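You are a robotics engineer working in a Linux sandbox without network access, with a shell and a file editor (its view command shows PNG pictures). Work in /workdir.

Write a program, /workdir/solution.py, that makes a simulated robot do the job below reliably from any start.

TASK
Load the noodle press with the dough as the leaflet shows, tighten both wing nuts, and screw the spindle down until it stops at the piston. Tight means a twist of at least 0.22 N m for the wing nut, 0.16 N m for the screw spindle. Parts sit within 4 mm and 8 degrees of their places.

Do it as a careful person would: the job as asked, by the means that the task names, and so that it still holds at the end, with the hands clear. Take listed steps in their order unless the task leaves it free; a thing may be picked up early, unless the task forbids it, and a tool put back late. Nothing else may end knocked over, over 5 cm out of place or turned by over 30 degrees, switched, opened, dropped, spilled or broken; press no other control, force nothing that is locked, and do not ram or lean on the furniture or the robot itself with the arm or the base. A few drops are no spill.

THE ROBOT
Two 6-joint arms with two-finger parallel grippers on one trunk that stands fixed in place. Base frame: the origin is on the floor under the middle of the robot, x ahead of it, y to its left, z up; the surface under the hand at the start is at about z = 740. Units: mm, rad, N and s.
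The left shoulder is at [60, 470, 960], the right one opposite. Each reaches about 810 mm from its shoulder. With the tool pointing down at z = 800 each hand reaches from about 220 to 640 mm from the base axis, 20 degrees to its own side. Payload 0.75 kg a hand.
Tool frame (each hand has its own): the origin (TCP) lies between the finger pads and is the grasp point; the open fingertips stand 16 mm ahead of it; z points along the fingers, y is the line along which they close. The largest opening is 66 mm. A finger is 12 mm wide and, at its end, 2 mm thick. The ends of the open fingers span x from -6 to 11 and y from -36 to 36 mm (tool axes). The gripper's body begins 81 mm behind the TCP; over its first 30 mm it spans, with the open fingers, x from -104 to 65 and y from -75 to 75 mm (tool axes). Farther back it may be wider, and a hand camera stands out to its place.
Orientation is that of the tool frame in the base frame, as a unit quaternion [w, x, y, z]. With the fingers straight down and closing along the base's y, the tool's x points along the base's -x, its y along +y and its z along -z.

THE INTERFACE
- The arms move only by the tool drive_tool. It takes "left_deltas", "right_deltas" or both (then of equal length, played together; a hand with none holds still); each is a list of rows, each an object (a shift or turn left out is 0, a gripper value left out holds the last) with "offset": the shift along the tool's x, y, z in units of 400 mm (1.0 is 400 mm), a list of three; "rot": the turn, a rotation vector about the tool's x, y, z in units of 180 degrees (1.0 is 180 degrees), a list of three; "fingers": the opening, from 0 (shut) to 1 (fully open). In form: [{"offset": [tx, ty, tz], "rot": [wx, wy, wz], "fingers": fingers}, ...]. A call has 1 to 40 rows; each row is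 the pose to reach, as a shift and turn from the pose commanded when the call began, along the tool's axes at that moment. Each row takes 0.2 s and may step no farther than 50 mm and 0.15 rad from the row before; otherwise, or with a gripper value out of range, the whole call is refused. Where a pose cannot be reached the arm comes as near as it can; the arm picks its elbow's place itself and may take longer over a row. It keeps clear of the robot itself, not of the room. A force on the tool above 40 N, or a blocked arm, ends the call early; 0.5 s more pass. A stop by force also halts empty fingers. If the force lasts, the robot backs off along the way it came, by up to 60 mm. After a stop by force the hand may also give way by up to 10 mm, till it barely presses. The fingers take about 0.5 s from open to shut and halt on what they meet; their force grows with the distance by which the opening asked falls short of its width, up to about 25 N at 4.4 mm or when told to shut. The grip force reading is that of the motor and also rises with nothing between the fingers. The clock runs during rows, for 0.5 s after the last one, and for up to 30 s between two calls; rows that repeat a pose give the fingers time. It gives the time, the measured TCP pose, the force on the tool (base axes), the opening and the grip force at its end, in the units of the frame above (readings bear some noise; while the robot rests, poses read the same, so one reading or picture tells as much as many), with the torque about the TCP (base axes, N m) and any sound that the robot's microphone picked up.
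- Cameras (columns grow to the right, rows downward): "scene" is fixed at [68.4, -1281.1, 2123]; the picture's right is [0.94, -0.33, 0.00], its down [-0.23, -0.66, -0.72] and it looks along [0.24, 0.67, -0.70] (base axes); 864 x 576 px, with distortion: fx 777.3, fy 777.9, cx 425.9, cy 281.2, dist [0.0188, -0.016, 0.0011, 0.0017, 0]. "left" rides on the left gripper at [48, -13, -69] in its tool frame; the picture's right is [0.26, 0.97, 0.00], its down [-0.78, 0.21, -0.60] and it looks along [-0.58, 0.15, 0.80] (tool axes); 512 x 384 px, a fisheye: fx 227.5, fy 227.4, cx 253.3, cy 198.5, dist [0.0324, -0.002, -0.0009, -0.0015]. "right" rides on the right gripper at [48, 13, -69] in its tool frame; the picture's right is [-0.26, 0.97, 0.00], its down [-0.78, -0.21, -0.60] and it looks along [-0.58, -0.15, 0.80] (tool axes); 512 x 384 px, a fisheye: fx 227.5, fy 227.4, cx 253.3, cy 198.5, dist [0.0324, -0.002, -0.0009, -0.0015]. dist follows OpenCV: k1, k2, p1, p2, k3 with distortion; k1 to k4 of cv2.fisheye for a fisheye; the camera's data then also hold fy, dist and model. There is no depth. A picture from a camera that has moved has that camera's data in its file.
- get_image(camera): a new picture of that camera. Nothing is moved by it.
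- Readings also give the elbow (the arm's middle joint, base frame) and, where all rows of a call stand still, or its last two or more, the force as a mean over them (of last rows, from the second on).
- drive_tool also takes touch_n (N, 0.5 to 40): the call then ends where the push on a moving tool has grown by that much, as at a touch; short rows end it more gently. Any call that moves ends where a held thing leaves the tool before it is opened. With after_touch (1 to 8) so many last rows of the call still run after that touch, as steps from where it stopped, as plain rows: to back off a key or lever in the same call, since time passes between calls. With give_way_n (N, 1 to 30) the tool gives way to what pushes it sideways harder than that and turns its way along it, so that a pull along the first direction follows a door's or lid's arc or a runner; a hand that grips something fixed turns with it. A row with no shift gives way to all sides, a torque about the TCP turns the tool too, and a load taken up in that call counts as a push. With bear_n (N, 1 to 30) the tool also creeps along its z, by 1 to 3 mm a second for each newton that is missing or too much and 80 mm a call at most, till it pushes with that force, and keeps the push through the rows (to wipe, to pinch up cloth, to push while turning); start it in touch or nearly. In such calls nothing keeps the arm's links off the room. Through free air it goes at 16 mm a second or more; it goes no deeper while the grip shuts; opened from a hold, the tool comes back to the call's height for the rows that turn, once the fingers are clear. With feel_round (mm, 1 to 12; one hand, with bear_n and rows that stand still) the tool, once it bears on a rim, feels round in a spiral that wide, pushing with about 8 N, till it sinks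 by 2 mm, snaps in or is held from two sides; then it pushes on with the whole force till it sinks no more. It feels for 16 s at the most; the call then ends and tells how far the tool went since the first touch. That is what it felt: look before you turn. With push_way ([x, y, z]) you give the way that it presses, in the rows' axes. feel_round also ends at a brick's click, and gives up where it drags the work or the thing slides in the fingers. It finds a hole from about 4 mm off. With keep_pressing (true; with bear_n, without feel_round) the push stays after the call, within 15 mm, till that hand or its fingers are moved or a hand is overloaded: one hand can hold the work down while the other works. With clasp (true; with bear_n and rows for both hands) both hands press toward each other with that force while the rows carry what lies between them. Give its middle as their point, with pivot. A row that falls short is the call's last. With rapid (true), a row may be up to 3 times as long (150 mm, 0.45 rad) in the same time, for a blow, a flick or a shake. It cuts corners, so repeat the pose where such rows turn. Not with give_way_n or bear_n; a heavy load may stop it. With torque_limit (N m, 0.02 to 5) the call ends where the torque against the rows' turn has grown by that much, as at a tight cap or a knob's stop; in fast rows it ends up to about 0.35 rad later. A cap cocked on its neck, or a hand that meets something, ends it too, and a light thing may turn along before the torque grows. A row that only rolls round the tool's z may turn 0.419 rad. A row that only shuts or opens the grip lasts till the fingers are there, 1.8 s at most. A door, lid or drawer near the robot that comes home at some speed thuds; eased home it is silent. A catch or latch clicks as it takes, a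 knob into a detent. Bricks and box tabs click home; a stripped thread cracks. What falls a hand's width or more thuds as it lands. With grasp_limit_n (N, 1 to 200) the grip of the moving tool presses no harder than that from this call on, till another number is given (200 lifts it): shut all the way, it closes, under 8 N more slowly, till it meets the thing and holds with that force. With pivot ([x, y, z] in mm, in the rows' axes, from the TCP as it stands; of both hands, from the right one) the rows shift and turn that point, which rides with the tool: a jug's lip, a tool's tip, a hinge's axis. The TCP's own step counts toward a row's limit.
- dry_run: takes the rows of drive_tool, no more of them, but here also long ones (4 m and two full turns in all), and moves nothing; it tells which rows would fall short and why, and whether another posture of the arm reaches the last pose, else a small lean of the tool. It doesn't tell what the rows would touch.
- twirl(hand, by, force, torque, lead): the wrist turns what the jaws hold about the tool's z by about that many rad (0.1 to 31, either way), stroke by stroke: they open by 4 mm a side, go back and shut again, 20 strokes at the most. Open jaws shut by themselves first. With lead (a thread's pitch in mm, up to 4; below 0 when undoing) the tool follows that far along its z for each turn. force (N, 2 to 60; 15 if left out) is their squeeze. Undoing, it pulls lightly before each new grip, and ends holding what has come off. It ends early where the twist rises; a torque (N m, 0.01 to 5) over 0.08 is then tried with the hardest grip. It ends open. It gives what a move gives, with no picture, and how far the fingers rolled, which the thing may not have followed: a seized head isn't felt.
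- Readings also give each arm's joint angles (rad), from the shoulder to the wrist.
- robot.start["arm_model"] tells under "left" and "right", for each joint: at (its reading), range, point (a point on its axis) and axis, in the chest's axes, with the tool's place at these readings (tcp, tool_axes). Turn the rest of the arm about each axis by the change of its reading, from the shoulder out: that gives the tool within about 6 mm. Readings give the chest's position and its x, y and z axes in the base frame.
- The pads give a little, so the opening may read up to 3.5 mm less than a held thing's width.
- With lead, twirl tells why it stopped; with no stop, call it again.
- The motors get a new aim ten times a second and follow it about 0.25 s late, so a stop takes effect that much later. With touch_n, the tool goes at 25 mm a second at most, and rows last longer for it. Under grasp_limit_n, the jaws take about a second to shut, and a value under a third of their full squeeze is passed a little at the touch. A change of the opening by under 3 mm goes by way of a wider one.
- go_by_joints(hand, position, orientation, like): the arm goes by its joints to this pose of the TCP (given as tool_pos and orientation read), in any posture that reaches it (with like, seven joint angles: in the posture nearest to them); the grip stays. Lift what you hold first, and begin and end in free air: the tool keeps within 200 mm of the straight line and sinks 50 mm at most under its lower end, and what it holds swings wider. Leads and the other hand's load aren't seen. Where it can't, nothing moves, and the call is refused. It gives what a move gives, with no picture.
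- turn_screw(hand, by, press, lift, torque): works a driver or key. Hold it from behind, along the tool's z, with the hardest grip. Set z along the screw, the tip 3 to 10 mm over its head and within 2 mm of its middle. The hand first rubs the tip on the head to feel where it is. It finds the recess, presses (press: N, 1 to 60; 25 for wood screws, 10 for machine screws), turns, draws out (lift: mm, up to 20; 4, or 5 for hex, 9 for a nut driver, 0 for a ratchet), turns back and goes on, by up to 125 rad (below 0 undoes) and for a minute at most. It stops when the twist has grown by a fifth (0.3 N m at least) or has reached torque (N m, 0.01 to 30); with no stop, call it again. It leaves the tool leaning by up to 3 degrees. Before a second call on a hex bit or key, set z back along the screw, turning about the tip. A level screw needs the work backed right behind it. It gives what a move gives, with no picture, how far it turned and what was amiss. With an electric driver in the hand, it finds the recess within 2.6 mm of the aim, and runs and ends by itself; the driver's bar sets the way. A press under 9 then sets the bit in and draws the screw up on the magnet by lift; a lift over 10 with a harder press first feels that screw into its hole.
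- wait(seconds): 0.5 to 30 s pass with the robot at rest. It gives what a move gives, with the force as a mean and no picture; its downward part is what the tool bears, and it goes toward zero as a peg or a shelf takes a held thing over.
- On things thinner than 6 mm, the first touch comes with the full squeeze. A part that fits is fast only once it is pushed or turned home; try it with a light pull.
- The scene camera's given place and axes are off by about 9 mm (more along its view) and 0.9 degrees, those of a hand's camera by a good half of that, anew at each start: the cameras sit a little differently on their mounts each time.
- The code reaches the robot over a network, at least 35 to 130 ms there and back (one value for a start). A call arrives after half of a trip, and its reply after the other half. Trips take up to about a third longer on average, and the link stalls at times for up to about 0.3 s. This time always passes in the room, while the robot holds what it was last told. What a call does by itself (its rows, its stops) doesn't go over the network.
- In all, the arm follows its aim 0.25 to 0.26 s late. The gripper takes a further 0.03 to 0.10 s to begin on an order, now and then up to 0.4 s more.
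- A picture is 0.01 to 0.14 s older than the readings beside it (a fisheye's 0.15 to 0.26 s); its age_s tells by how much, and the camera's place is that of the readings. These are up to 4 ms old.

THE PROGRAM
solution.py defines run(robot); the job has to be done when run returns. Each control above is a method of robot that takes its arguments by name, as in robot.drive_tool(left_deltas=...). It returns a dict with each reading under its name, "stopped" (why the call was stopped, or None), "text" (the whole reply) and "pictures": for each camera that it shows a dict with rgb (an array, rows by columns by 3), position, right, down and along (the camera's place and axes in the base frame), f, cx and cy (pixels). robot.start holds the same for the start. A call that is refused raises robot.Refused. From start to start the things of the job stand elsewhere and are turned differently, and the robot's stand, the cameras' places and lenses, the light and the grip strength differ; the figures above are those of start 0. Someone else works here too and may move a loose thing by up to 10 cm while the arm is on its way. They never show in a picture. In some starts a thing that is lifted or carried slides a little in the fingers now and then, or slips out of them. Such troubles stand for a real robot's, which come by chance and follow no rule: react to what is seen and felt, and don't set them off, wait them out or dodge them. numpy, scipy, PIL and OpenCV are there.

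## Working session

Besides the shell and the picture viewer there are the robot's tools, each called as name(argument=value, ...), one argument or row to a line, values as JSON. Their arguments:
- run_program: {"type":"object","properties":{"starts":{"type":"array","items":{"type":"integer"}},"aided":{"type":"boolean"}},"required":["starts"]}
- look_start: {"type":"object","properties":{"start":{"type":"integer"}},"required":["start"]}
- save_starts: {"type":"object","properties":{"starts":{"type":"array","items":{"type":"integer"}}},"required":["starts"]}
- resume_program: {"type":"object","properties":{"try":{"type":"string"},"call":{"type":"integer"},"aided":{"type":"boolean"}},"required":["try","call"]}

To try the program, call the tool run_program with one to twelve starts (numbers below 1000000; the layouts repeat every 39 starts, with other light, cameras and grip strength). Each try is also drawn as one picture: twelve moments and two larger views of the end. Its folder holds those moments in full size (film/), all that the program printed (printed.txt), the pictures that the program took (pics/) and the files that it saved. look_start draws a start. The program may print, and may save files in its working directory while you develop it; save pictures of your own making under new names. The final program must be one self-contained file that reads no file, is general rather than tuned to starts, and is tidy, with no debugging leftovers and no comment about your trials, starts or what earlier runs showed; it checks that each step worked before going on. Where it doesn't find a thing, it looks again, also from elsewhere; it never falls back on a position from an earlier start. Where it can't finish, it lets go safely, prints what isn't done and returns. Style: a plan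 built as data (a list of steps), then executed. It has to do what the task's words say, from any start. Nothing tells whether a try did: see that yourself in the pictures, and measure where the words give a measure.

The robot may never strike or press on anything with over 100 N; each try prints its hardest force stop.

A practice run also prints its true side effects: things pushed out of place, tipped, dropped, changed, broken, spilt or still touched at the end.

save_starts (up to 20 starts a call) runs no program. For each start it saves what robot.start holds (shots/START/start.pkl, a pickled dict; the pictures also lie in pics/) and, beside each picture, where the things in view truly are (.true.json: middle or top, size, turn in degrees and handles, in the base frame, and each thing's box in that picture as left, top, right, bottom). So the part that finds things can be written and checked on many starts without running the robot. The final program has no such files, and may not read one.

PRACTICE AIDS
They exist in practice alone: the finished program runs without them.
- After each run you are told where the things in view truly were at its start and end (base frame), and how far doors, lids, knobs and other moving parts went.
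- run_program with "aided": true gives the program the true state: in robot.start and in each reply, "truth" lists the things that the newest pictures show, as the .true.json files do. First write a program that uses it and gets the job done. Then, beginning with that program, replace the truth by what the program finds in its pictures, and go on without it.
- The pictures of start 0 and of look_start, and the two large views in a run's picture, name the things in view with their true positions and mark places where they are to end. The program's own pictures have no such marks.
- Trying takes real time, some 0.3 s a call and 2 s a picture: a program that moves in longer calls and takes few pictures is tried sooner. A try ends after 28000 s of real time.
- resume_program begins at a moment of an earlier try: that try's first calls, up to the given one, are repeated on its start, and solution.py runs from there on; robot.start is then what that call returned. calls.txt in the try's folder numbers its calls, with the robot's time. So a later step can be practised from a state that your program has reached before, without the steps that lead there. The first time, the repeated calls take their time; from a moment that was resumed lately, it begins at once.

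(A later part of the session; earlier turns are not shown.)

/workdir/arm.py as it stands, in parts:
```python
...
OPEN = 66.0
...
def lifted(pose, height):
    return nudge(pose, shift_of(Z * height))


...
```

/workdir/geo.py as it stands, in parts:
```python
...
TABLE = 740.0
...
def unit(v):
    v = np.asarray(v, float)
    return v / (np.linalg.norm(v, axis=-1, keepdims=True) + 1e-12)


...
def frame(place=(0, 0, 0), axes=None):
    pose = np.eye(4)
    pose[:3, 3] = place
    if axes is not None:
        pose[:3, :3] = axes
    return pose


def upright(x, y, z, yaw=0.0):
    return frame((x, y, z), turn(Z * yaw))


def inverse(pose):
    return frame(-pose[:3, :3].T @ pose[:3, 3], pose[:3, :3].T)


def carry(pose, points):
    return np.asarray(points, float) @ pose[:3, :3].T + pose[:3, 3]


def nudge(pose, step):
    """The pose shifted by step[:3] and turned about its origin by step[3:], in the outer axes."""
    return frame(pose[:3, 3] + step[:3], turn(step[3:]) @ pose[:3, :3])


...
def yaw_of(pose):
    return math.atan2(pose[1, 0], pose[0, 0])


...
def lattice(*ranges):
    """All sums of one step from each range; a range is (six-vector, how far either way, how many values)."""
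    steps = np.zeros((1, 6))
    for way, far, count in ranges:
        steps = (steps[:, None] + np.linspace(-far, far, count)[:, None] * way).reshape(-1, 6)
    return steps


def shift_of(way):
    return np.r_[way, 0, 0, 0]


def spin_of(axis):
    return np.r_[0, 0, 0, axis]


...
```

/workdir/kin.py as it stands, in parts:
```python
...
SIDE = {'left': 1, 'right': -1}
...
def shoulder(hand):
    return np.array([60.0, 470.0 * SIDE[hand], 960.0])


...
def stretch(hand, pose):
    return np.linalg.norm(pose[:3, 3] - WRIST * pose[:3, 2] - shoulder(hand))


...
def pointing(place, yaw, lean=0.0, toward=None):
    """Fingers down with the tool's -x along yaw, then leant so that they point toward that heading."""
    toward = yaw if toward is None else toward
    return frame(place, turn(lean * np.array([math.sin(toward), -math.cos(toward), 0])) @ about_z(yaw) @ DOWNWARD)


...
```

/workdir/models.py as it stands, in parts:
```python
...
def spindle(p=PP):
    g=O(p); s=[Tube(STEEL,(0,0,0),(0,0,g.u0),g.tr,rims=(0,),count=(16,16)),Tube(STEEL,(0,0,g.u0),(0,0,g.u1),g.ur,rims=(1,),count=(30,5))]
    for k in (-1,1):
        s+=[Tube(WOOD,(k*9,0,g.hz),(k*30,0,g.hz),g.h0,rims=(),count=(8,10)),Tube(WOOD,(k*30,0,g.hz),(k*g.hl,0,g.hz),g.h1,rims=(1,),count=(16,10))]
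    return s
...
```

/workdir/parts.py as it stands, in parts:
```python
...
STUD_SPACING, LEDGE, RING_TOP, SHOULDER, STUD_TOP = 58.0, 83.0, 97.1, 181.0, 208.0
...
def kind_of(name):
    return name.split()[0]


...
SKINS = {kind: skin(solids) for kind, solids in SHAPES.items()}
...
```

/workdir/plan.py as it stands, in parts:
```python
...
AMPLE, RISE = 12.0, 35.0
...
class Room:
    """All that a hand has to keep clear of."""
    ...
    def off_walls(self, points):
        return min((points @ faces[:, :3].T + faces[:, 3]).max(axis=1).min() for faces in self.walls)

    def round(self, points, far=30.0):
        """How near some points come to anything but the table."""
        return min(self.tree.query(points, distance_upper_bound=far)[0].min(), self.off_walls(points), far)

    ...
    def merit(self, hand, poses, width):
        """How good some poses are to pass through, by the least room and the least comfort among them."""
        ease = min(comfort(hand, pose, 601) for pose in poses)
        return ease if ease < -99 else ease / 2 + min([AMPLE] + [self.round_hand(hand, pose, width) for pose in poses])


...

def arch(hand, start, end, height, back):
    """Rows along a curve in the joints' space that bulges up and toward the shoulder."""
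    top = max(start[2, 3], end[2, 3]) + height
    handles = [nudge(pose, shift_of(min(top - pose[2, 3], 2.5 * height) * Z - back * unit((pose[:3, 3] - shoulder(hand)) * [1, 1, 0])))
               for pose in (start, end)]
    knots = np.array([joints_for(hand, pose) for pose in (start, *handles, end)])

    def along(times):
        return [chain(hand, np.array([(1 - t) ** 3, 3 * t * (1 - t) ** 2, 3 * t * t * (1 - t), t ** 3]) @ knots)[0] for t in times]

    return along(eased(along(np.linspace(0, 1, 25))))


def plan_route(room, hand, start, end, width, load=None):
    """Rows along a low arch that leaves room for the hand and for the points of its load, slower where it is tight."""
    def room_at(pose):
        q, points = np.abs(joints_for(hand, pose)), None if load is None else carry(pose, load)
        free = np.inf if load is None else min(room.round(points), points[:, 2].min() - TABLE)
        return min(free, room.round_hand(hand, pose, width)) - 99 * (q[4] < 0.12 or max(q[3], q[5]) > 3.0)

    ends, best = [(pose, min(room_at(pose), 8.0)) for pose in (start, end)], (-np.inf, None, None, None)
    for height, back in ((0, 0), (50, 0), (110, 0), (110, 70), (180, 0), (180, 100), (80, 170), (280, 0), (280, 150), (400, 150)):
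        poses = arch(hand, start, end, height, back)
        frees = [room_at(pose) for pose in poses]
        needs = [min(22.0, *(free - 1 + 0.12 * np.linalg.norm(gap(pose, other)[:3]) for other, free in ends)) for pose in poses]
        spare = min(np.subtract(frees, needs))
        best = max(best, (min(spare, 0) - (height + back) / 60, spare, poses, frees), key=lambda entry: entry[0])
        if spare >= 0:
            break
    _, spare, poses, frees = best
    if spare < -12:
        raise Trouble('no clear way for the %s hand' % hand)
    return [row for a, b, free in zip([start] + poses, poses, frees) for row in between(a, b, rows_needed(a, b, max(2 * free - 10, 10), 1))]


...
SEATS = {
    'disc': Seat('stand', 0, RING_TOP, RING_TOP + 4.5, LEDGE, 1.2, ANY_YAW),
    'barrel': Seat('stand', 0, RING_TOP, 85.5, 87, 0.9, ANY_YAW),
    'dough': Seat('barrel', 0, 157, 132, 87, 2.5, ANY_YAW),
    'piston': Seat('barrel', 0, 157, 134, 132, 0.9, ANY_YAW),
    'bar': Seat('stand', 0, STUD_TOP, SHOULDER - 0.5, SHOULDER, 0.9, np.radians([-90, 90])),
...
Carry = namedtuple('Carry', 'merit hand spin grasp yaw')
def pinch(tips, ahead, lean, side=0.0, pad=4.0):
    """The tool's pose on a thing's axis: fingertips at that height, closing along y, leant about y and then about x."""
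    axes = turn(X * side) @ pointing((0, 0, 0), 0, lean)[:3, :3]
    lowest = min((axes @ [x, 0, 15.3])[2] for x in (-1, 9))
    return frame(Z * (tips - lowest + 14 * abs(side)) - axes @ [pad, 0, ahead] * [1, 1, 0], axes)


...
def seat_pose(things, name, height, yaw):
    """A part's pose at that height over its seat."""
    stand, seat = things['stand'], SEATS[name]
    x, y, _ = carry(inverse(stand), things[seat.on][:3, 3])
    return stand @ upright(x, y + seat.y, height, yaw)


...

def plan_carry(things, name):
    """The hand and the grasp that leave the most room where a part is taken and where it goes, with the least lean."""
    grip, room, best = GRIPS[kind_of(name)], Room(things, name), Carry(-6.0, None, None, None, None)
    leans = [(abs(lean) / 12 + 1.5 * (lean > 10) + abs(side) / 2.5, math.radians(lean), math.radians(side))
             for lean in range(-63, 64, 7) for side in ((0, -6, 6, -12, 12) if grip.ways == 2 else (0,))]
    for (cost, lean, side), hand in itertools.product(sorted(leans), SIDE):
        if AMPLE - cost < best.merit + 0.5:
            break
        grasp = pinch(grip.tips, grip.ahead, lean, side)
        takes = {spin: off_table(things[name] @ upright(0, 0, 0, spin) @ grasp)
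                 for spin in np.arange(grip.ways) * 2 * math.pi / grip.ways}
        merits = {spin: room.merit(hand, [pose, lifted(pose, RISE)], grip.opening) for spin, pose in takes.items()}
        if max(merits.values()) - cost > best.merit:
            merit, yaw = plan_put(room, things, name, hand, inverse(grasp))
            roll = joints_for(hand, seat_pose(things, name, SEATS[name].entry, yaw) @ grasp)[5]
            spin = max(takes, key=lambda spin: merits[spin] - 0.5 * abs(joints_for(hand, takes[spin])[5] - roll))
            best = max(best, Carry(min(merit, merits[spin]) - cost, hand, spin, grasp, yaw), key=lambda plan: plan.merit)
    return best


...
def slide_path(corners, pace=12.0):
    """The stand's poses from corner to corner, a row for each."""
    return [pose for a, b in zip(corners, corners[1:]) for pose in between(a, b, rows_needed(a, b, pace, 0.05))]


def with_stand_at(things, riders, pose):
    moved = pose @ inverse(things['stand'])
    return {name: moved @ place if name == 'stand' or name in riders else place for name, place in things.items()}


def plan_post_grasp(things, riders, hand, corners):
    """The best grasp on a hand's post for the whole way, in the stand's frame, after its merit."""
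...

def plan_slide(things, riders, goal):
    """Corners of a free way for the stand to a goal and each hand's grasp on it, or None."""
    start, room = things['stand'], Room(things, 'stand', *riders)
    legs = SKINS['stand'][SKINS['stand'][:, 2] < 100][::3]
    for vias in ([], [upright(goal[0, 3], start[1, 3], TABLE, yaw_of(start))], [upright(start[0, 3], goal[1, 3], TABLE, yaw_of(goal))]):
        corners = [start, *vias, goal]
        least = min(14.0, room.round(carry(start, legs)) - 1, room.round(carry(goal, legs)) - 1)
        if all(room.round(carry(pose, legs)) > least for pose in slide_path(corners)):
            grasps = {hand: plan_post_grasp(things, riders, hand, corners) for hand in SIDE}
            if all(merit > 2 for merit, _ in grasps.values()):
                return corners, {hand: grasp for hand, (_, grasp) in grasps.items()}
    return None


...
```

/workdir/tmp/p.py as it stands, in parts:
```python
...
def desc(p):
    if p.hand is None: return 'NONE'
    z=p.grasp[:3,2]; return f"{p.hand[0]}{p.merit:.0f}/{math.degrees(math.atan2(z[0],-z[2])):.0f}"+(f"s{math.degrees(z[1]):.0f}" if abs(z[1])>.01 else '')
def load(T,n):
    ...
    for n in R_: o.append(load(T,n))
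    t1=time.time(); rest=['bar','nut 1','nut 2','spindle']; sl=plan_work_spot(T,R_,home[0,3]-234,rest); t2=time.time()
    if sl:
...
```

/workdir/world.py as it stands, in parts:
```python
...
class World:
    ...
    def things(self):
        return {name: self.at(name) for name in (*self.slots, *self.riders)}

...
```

```bash
cd /workdir && python3 - <<'EOF'
s=open('plan.py').read()
s=s.replace('''def arch(hand, start, end, height, back):
    """Rows along a curve in the joints' space that bulges up and toward the shoulder."""
    top = max(start[2, 3], end[2, 3]) + height
    handles = [nudge(pose, shift_of(min(top - pose[2, 3], 2.5 * height) * Z - back * unit((pose[:3, 3] - shoulder(hand)) * [1, 1, 0])))
               for pose in (start, end)]
''','''ARCHES = sorted(itertools.product((0, 50, 110, 190, 300), (0, 110, 240), (0, 130)), key=sum)


def arch(hand, start, end, height, back, inward):
    """Rows along a curve in the joints' space that bulges up, back along the tool, and in toward the shoulder."""
    top = max(start[2, 3], end[2, 3]) + height
    handles = [nudge(pose, shift_of(min(top - pose[2, 3], 2.5 * height) * Z - back * pose[:3, 2]
                                    - inward * unit((pose[:3, 3] - shoulder(hand)) * [1, 1, 0]))) for pose in (start, end)]
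''')
s=s.replace('''    for height, back in ((0, 0), (50, 0), (110, 0), (110, 70), (180, 0), (180, 100), (80, 170), (280, 0), (280, 150), (400, 150)):
        poses = arch(hand, start, end, height, back)
''','''    for bulge in ARCHES:
        if -sum(bulge) / 70 < best[0]:
            break
        poses = arch(hand, start, end, *bulge)
''').replace('''        best = max(best, (min(spare, 0) - (height + back) / 60, spare, poses, frees), key=lambda entry: entry[0])
        if spare >= 0:
            break
''','''        best = max(best, (min(spare, 0) - sum(bulge) / 70, spare, poses, frees), key=lambda entry: entry[0])
''')
s=s.replace("def plan_carry(things, name):","def plan_carry(things, name, least=-6.0):").replace("Carry(-6.0, None","Carry(least, None")
a=s.index("def plan_slide(")
s=s[:a]+'''def ways_between(start, goal):
    """The stand's ways to a goal, as lists of corners: straight, or round one corner."""
    return ([start, goal], [start, upright(goal[0, 3], start[1, 3], TABLE, yaw_of(start)), goal],
            [start, upright(start[0, 3], goal[1, 3], TABLE, yaw_of(goal)), goal])


def swept(corners):
    """Points of the stand's lower part all along a way."""
    legs = SKINS['stand'][SKINS['stand'][:, 2] < 100][::3]
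    return np.vstack([carry(pose, legs) for pose in slide_path(corners)[1:] + corners[-1:]])


def in_the_way(things, names, corners):
    """Those of the named things that the stand would come too near on its way."""
    points, first = swept(corners), carry(corners[0], SKINS['stand'])
    rooms = {name: Room({name: things[name]}) for name in names}
    return [name for name, room in rooms.items() if room.round(points) < min(14.0, room.round(first) - 1)]


def plan_holds(things, riders, corners):
    """Each hand's grasp for sliding the stand along a way, or None."""
    grasps = {hand: plan_post_grasp(things, riders, hand, corners) for hand in SIDE}
    return {hand: grasp for hand, (_, grasp) in grasps.items()} if all(merit > 2 for merit, _ in grasps.values()) else None


def in_screwing_reach(stand, slack=0.0):
    """Whether the right hand, pointing straight down, reaches both studs and well over the spindle."""
    spots = carry(stand, [(0, STUD_SPACING, 245), (0, -STUD_SPACING, 245), (0, 0, 305)])
    return all(380 < stretch('right', pointing(spot, 0)) < 592 + slack for spot in spots)


def work_spots(start, edge):
    """Places for the stand where the right hand can screw, with all feet on the table; the nearest first."""
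    steps = lattice((shift_of(X), 260, 27), (shift_of(Y), 300, 31), (spin_of(Z), 0.25, 3))
    spots = (nudge(start, step) for step in sorted(steps, key=lambda step: np.linalg.norm(step[:2]) + 60 * abs(step[5])))
    return (spot for spot in spots if in_screwing_reach(spot) and carry(spot, SKINS['stand'])[:, 0].min() > edge + 18)


SMALL_PARTS = ('bar', 'nut 1', 'nut 2')


def plan_work_spot(things, riders, edge):
    """The way to a place where the rest can be fitted, and the small parts that have to be set aside for it."""
    others, best = [name for name in things if name != 'stand' and name not in riders], (np.inf, None, None)
    for count, spot in enumerate(itertools.islice(work_spots(things['stand'], edge), 40)):
        if count > best[0]:
            break
        layout = with_stand_at(things, riders, spot)
        ways = [(in_the_way(things, others, corners), corners) for corners in ways_between(things['stand'], spot)]
        ways = [(blockers, corners) for blockers, corners in ways if set(blockers) <= set(SMALL_PARTS)]
        if not ways:
            continue
        blockers, corners = min(ways, key=lambda way: len(way[0]))
        if count + 20 * len(blockers) >= best[0]:
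            continue
        for name in SMALL_PARTS:
            if name not in blockers and plan_carry(layout, name, 4.0).hand is None:
                blockers.append(name)
            layout[name] = seat_pose(layout, name, SEATS[name].rest, math.pi / 2)
        cost = count + 20 * len(blockers) + 4 * max(0.0, 6 - plan_carry(layout, 'spindle').merit)
        if cost < best[0] and plan_holds({name: things[name] for name in things if name not in blockers}, riders, corners):
            best = (cost, corners, blockers)
    return best[1:]


def plan_aside(things, name, hand, hold, edge, keep_off=None):
    """A free place on the table to set a held thing down, as near as can be to the hand's easiest reach."""
    room, home = Room(things, name), np.array([370.0, 400.0 * SIDE[hand], TABLE])
    taken = cKDTree(np.vstack([room.points] + ([] if keep_off is None else [keep_off])) * [1, 1, 0])
    steps = lattice((shift_of(X), 210, 15), (shift_of(Y), 210, 15), (spin_of(Z), 2.62, 6))
    for step in sorted(steps, key=lambda step: np.linalg.norm(step[:2])):
        place = nudge(frame(home), step)
        points, tool = carry(place, SKINS[kind_of(name)]), place @ inverse(hold)
        if (points[:, 0].min() > max(edge + 40, 270) and np.abs(points[:, 1]).max() < 540 and room.off_walls(points) > 50
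                and taken.query(points * [1, 1, 0])[0].min() > 45 and room.merit(hand, [tool, lifted(tool, RISE)], OPEN) > 7):
            return place
    return None
'''
open('plan.py','w').write(s)
s=open('tmp/p.py').read()
a=s.index("    t1=time.time(); rest")
s=s[:a]+'''    t1=time.time(); rest=['bar','nut 1','nut 2','spindle']; edge=home[0,3]-234; c,bl=plan_work_spot(T,R_,edge); t2=time.time()
    if c:
        for n in bl:
            p=plan_carry(T,n); pl=plan_aside(T,n,'right',inverse(pinch(3,10,0)),edge,swept(c)); o.append(f"[{n} {desc(p)} {None if pl is None else pl[:2,3].round()}]"); T[n]=pl
        o.append(f"| {len(c)} {c[-1][0,3]-home[0,3]:.0f},{c[-1][1,3]-home[1,3]:.0f},{yaw_of(c[-1])*57.3:.0f} |"); T=with_stand_at(T,R_,c[-1])
        for n in rest: o.append(load(T,n))
        T['nut 1'][2,3]-=7;T['nut 2'][2,3]-=7;T['spindle'][2,3]-=11
        o.append('' if plan_holds(T,R_+rest,c[::-1]) else 'NOHOME')
    else: o.append('NO SPOT')
    print(' '.join(o),f't {t1-t:.0f} {t2-t1:.0f} {time.time()-t2:.0f}',flush=True)
'''
open('tmp/p.py','w').write(s)
EOF
export OMP_NUM_THREADS=1 OPENBLAS_NUM_THREADS=1; (timeout 280 python3 tmp/p.py $(seq 0 2 38) > tmp/o1 2>&1 &) ; timeout 280 python3 tmp/p.py $(seq 1 2 38); sleep 10; cat tmp/o1
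```

```text
1 l4/-49(18,146) l10/-14(11,38) l7/-14(10,17) r8/-28(17,74) | 2 -100,-100,0 | r12/0(12,10) r11/-7(17,13) r12/0(13,0) l8/-35(17,9)  t 2 0 0
3 l4/-49(42,75) l10/-14(20,185) l7/-14(13,64) l9/-28(13,33) [bar l2/42s4 [ 400. -400.]] | 3 -140,-160,0 | r12/0(15,13) r11/-7(18,22) r12/0(11,10) l8/-42(46,0)  t 2 6 1
5 l4/-49(46,66) l10/-14(9,31) l7/-14(19,19) l9/-21(41,32) | 2 -100,-100,0 | r10/0(16,0) r11/-7(13,12) r12/0(16,12) l8/-35(16,0)  t 2 0 0
7 l4/-49(50,16) l10/-14(10,32) l7/-14(13,80) l9/-14(40,14) | 2 -100,-100,0 | r12/0(13,12) r11/-7(18,12) r12/0(20,11) l8/-35(15,0)  t 2 0 0
9 l4/-49(47,63) l4/63(18,130) l7/-21(21,95) l9/-14(12,15) | 2 -100,-100,0 | r12/0(19,13) r11/-14(23,114) r12/0(20,12) l8/-35(16,0)  t 2 0 1
11 l4/-49(41,69) l10/-14(10,35) l6/-35(48,88) r8/-28(16,81) | 2 -80,-100,14 | r12/0(15,59) r11/0(13,3) r12/0(12,10) l7/-49(49,0)  t 2 1 1
13 l4/-49(47,19) l10/-14(11,33) l7/-14(14,78) l9/-14(11,35) [nut 1 NONE [ 370. -400.]] | 3 -140,-160,0 | r12/0(12,11) r11/-7(16,15) r12/0(13,20) l8/-35(17,-0)  t 2 4 1
15 l4/-49(51,48) r10/-14(12,48) l6/-35(21,61) r10/-14(16,44) | 2 -60,-80,0 | r12/0(17,12) r11/0(15,13) r12/0(16,0) l1/-57s7(16,50)  t 1 2 0
17 l7/0(24,242) l10/-14(11,28) l8/-14(20,49) l10/7(14,17) | 3 -80,-80,0 | r12/0(17,0) r5/-35s5(14,18) r9/0s6(12,1) l9/-28(15,-0)  t 2 1 1
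19 l3/-49(20,153) r6/-21(12,31) r6/-21(13,15) r9/-35(14,11) | 2 -100,-100,0 | r12/0(22,11) r11/-14(22,57) r12/0(12,10) l7/-56(17,7)  t 2 0 1
21 l4/-49(43,62) r11/-7(13,49) l7/-21(22,53) r11/-7(14,82) | 2 -60,-40,0 | r12/0(12,10) r11/-7(23,68) r12/0(12,10) l9/-35(15,0)  t 2 0 0
23 l7/0(28,291) l11/7(21,185) l8/-7(11,24) l10/-7(17,16) | 2 -120,-140,0 | r12/0(14,-0) r10/-7(39,13) r5/0s-12(28,1) l9/-28(18,0)  t 2 0 1
25 l3/-49(42,63) l2/49(17,128) l4/-42(18,18) r9/-35(11,24) | 2 -100,-100,0 | r12/0(11,10) r11/0(14,22) r12/0(12,10) l7/-49(15,13)  t 2 0 1
27 l-1/63(35,27) r5/63(11,17) r7/-14(10,19) r10/-14(11,22) | 2 -80,-60,0 | r12/0(21,11) r8/0s6(19,23) r12/0(12,9) l4/-56s3(56,12)  t 2 3 1
29 l3/-49(47,19) l5/63(37,7) l4/-49(11,13) r6/-49(16,15) [nut 1 NONE [ 400. -400.]] | 2 -140,-160,0 | r5/-21s6(13,-0) r11/0(15,15) r12/0(14,11) l6/-56(17,0)  t 3 5 1
31 l4/-49(48,17) l10/-14(22,216) l7/-14(20,77) l9/-14(45,35) | 2 -120,-80,14 | r12/0(13,11) r10/-14(44,20) r12/0(13,13) l9/-28(44,0)  t 2 1 1
33 l4/-49(47,64) l6/-21(23,193) l5/-28(11,20) l8/-35(13,16) | 2 -120,-120,0 | r7/0s-6(12,13) r11/0(41,26) r12/0(11,10) l8/-42(17,0)  t 3 0 1
35 l3/-49(49,18) l4/63(12,43) l4/-49(19,16) l7/-42(11,23) | 2 -140,-160,0 | r12/0(19,64) r9/-28(12,25) r12/0(13,0) l6/-56(19,0)  t 2 0 0
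37 l7/0(25,231) l11/7(21,195) l8/-7(11,17) l9/-21(15,66) | 2 -40,-200,0 | r11/-7(11,10) r10/0(42,53) r12/0(30,1) l4/-49s4(56,11)  t 2 6 1
0 l4/-49(46,65) l6/-21(23,200) l5/-28(11,19) l7/-35(12,29) | 2 -140,-120,0 | r12/0(14,12) r11/0(14,13) r9/-14(16,0) l6/35(16,0)  t 3 2 0
2 l4/-49(43,67) l6/-21(23,197) l5/-28(12,22) l8/-35(11,28) | 2 -120,-120,0 | r12/0(13,10) r11/-7(15,16) r12/0(12,9) l4/-56s3(56,9)  t 3 3 1
4 l4/-49(43,61) l10/-14(27,196) r8/-14(10,17) r11/-7(15,90) | 2 -60,-40,0 | r12/0(20,12) r11/-7(13,11) r12/0(13,11) l7/28(14,0)  t 2 0 0
6 l4/-49(44,65) l10/-14(13,40) l7/-14(21,51) r8/-28(14,80) | 2 -80,-100,14 | r10/-14(13,1) r11/-7(21,33) r12/0(18,0) l8/-35(17,0)  t 2 1 1
8 l8/0(18,136) l12/0(24,60) l10/0(12,20) l11/0(22,16) | 2 -100,-120,0 | r12/0(19,64) r11/0(18,12) r12/0(15,0) l9/-21(33,10)  t 1 0 0
10 l4/-49(50,18) l10/-14(22,203) l7/-14(13,76) l9/-21(12,35) | 2 -140,-160,0 | r12/0(17,12) r9/-28(15,24) r12/0(13,0) l6/-49(45,-0)  t 2 0 0
12 l4/-49(44,71) l10/-14(21,197) l7/-14(10,20) l9/-14(12,17) [bar NONE [ 370. -400.]] | 2 -140,-160,0 | r12/0(15,13) r11/-7(12,10) r11/-7(23,1) l8/-35(17,-0)  t 2 4 1
14 l4/-49(41,69) l7/-21(12,29) l7/-14(14,51) r8/-28(14,80) | 2 -60,-120,14 | r7/0s6(14,10) r11/-7(19,68) r12/0(17,12) l3/-36s-10(48,0)  t 2 4 1
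16 l0/63(17,27) r11/-7(10,28) r8/-14(14,65) r11/-7(14,20) | 2 -40,-40,14 | r12/0(14,11) r11/-7(18,14) r12/0(11,10) l7/-56(47,40)  t 1 0 1
18 l3/-49(48,135) r6/-21(12,31) l5/-42(17,57) r9/-35(15,71) | 3 -140,-60,0 | r11/0(15,0) r6/-28(19,91) r12/0(11,10) l8/-42(47,0)  t 2 3 1
20 l7/0(25,251) l11/7(21,202) l8/-14(20,90) l10/-14(13,16) | 2 -80,-80,0 | r12/0(12,10) r11/-7(17,63) r12/0(12,10) l9/-28(15,-0)  t 2 0 0
22 l4/-49(44,66) l10/-14(11,35) l7/-14(11,16) r8/-28(16,73) | 2 -100,-100,0 | r12/0(16,11) r11/-7(12,11) r12/0(12,10) l8/-35(16,0)  t 2 0 0
24 l7/0(24,232) l11/7(10,31) l8/-7(19,74) l10/-7(44,38) | 2 -120,-140,0 | r12/0(14,21) r11/-7(13,12) r12/0(20,0) l9/-28(16,0)  t 2 0 0
26 l8/0(28,198) l12/0(9,29) l9/-7(42,17) l9/-28(41,60) [nut 1 NONE [ 370. -400.]] | 2 -100,-200,0 | r11/0(13,12) r11/-7(17,16) r12/0(13,0) l8/-35(34,7)  t 1 3 1
28 l4/-49(39,72) l10/-14(10,32) l7/-14(11,15) l9/-14(39,14) | 2 -100,-100,0 | r12/0(18,11) r8/0s6(18,2) r12/0(14,0) l8/-35(16,0)  t 2 0 0
30 l7/0(23,222) l11/7(23,234) l8/-7(22,58) r7/-42(13,70) | 3 -120,-140,0 | r12/0(16,-0) r8/-35(19,123) r12/0(12,9) l9/-28(16,0)  t 2 0 1
32 l4/0(26,226) l11/7(22,206) l8/-7(14,73) l10/-14(13,37) | 3 -80,-240,14 | r6/-42(20,62) r7/-14s6(49,30) r12/0(12,1) l6/-56(17,13)  t 2 2 1
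34 l4/-49(46,20) l4/63(12,27) l5/-35(13,68) l7/-35(13,29) | 2 -140,-200,0 | r10/-14(12,15) r7/-14s6(13,29) r12/0(18,11) l7/-56(18,0)  t 2 0 1
36 l4/-49(41,68) l10/-14(11,27) l7/-14(19,77) r8/-28(15,76) | 2 -140,-80,0 | r12/0(14,11) r9/7(24,50) r12/0(12,10) l9/-28(14,0)  t 2 4 0
38 l3/-49(49,17) r6/-21(15,28) l5/-42(20,52) r9/-35(16,22) | 2 -100,-100,0 | r7/-14s6(24,65) r11/0(16,34) r12/0(13,0) l7/-49(15,0)  t 2 0 1
```

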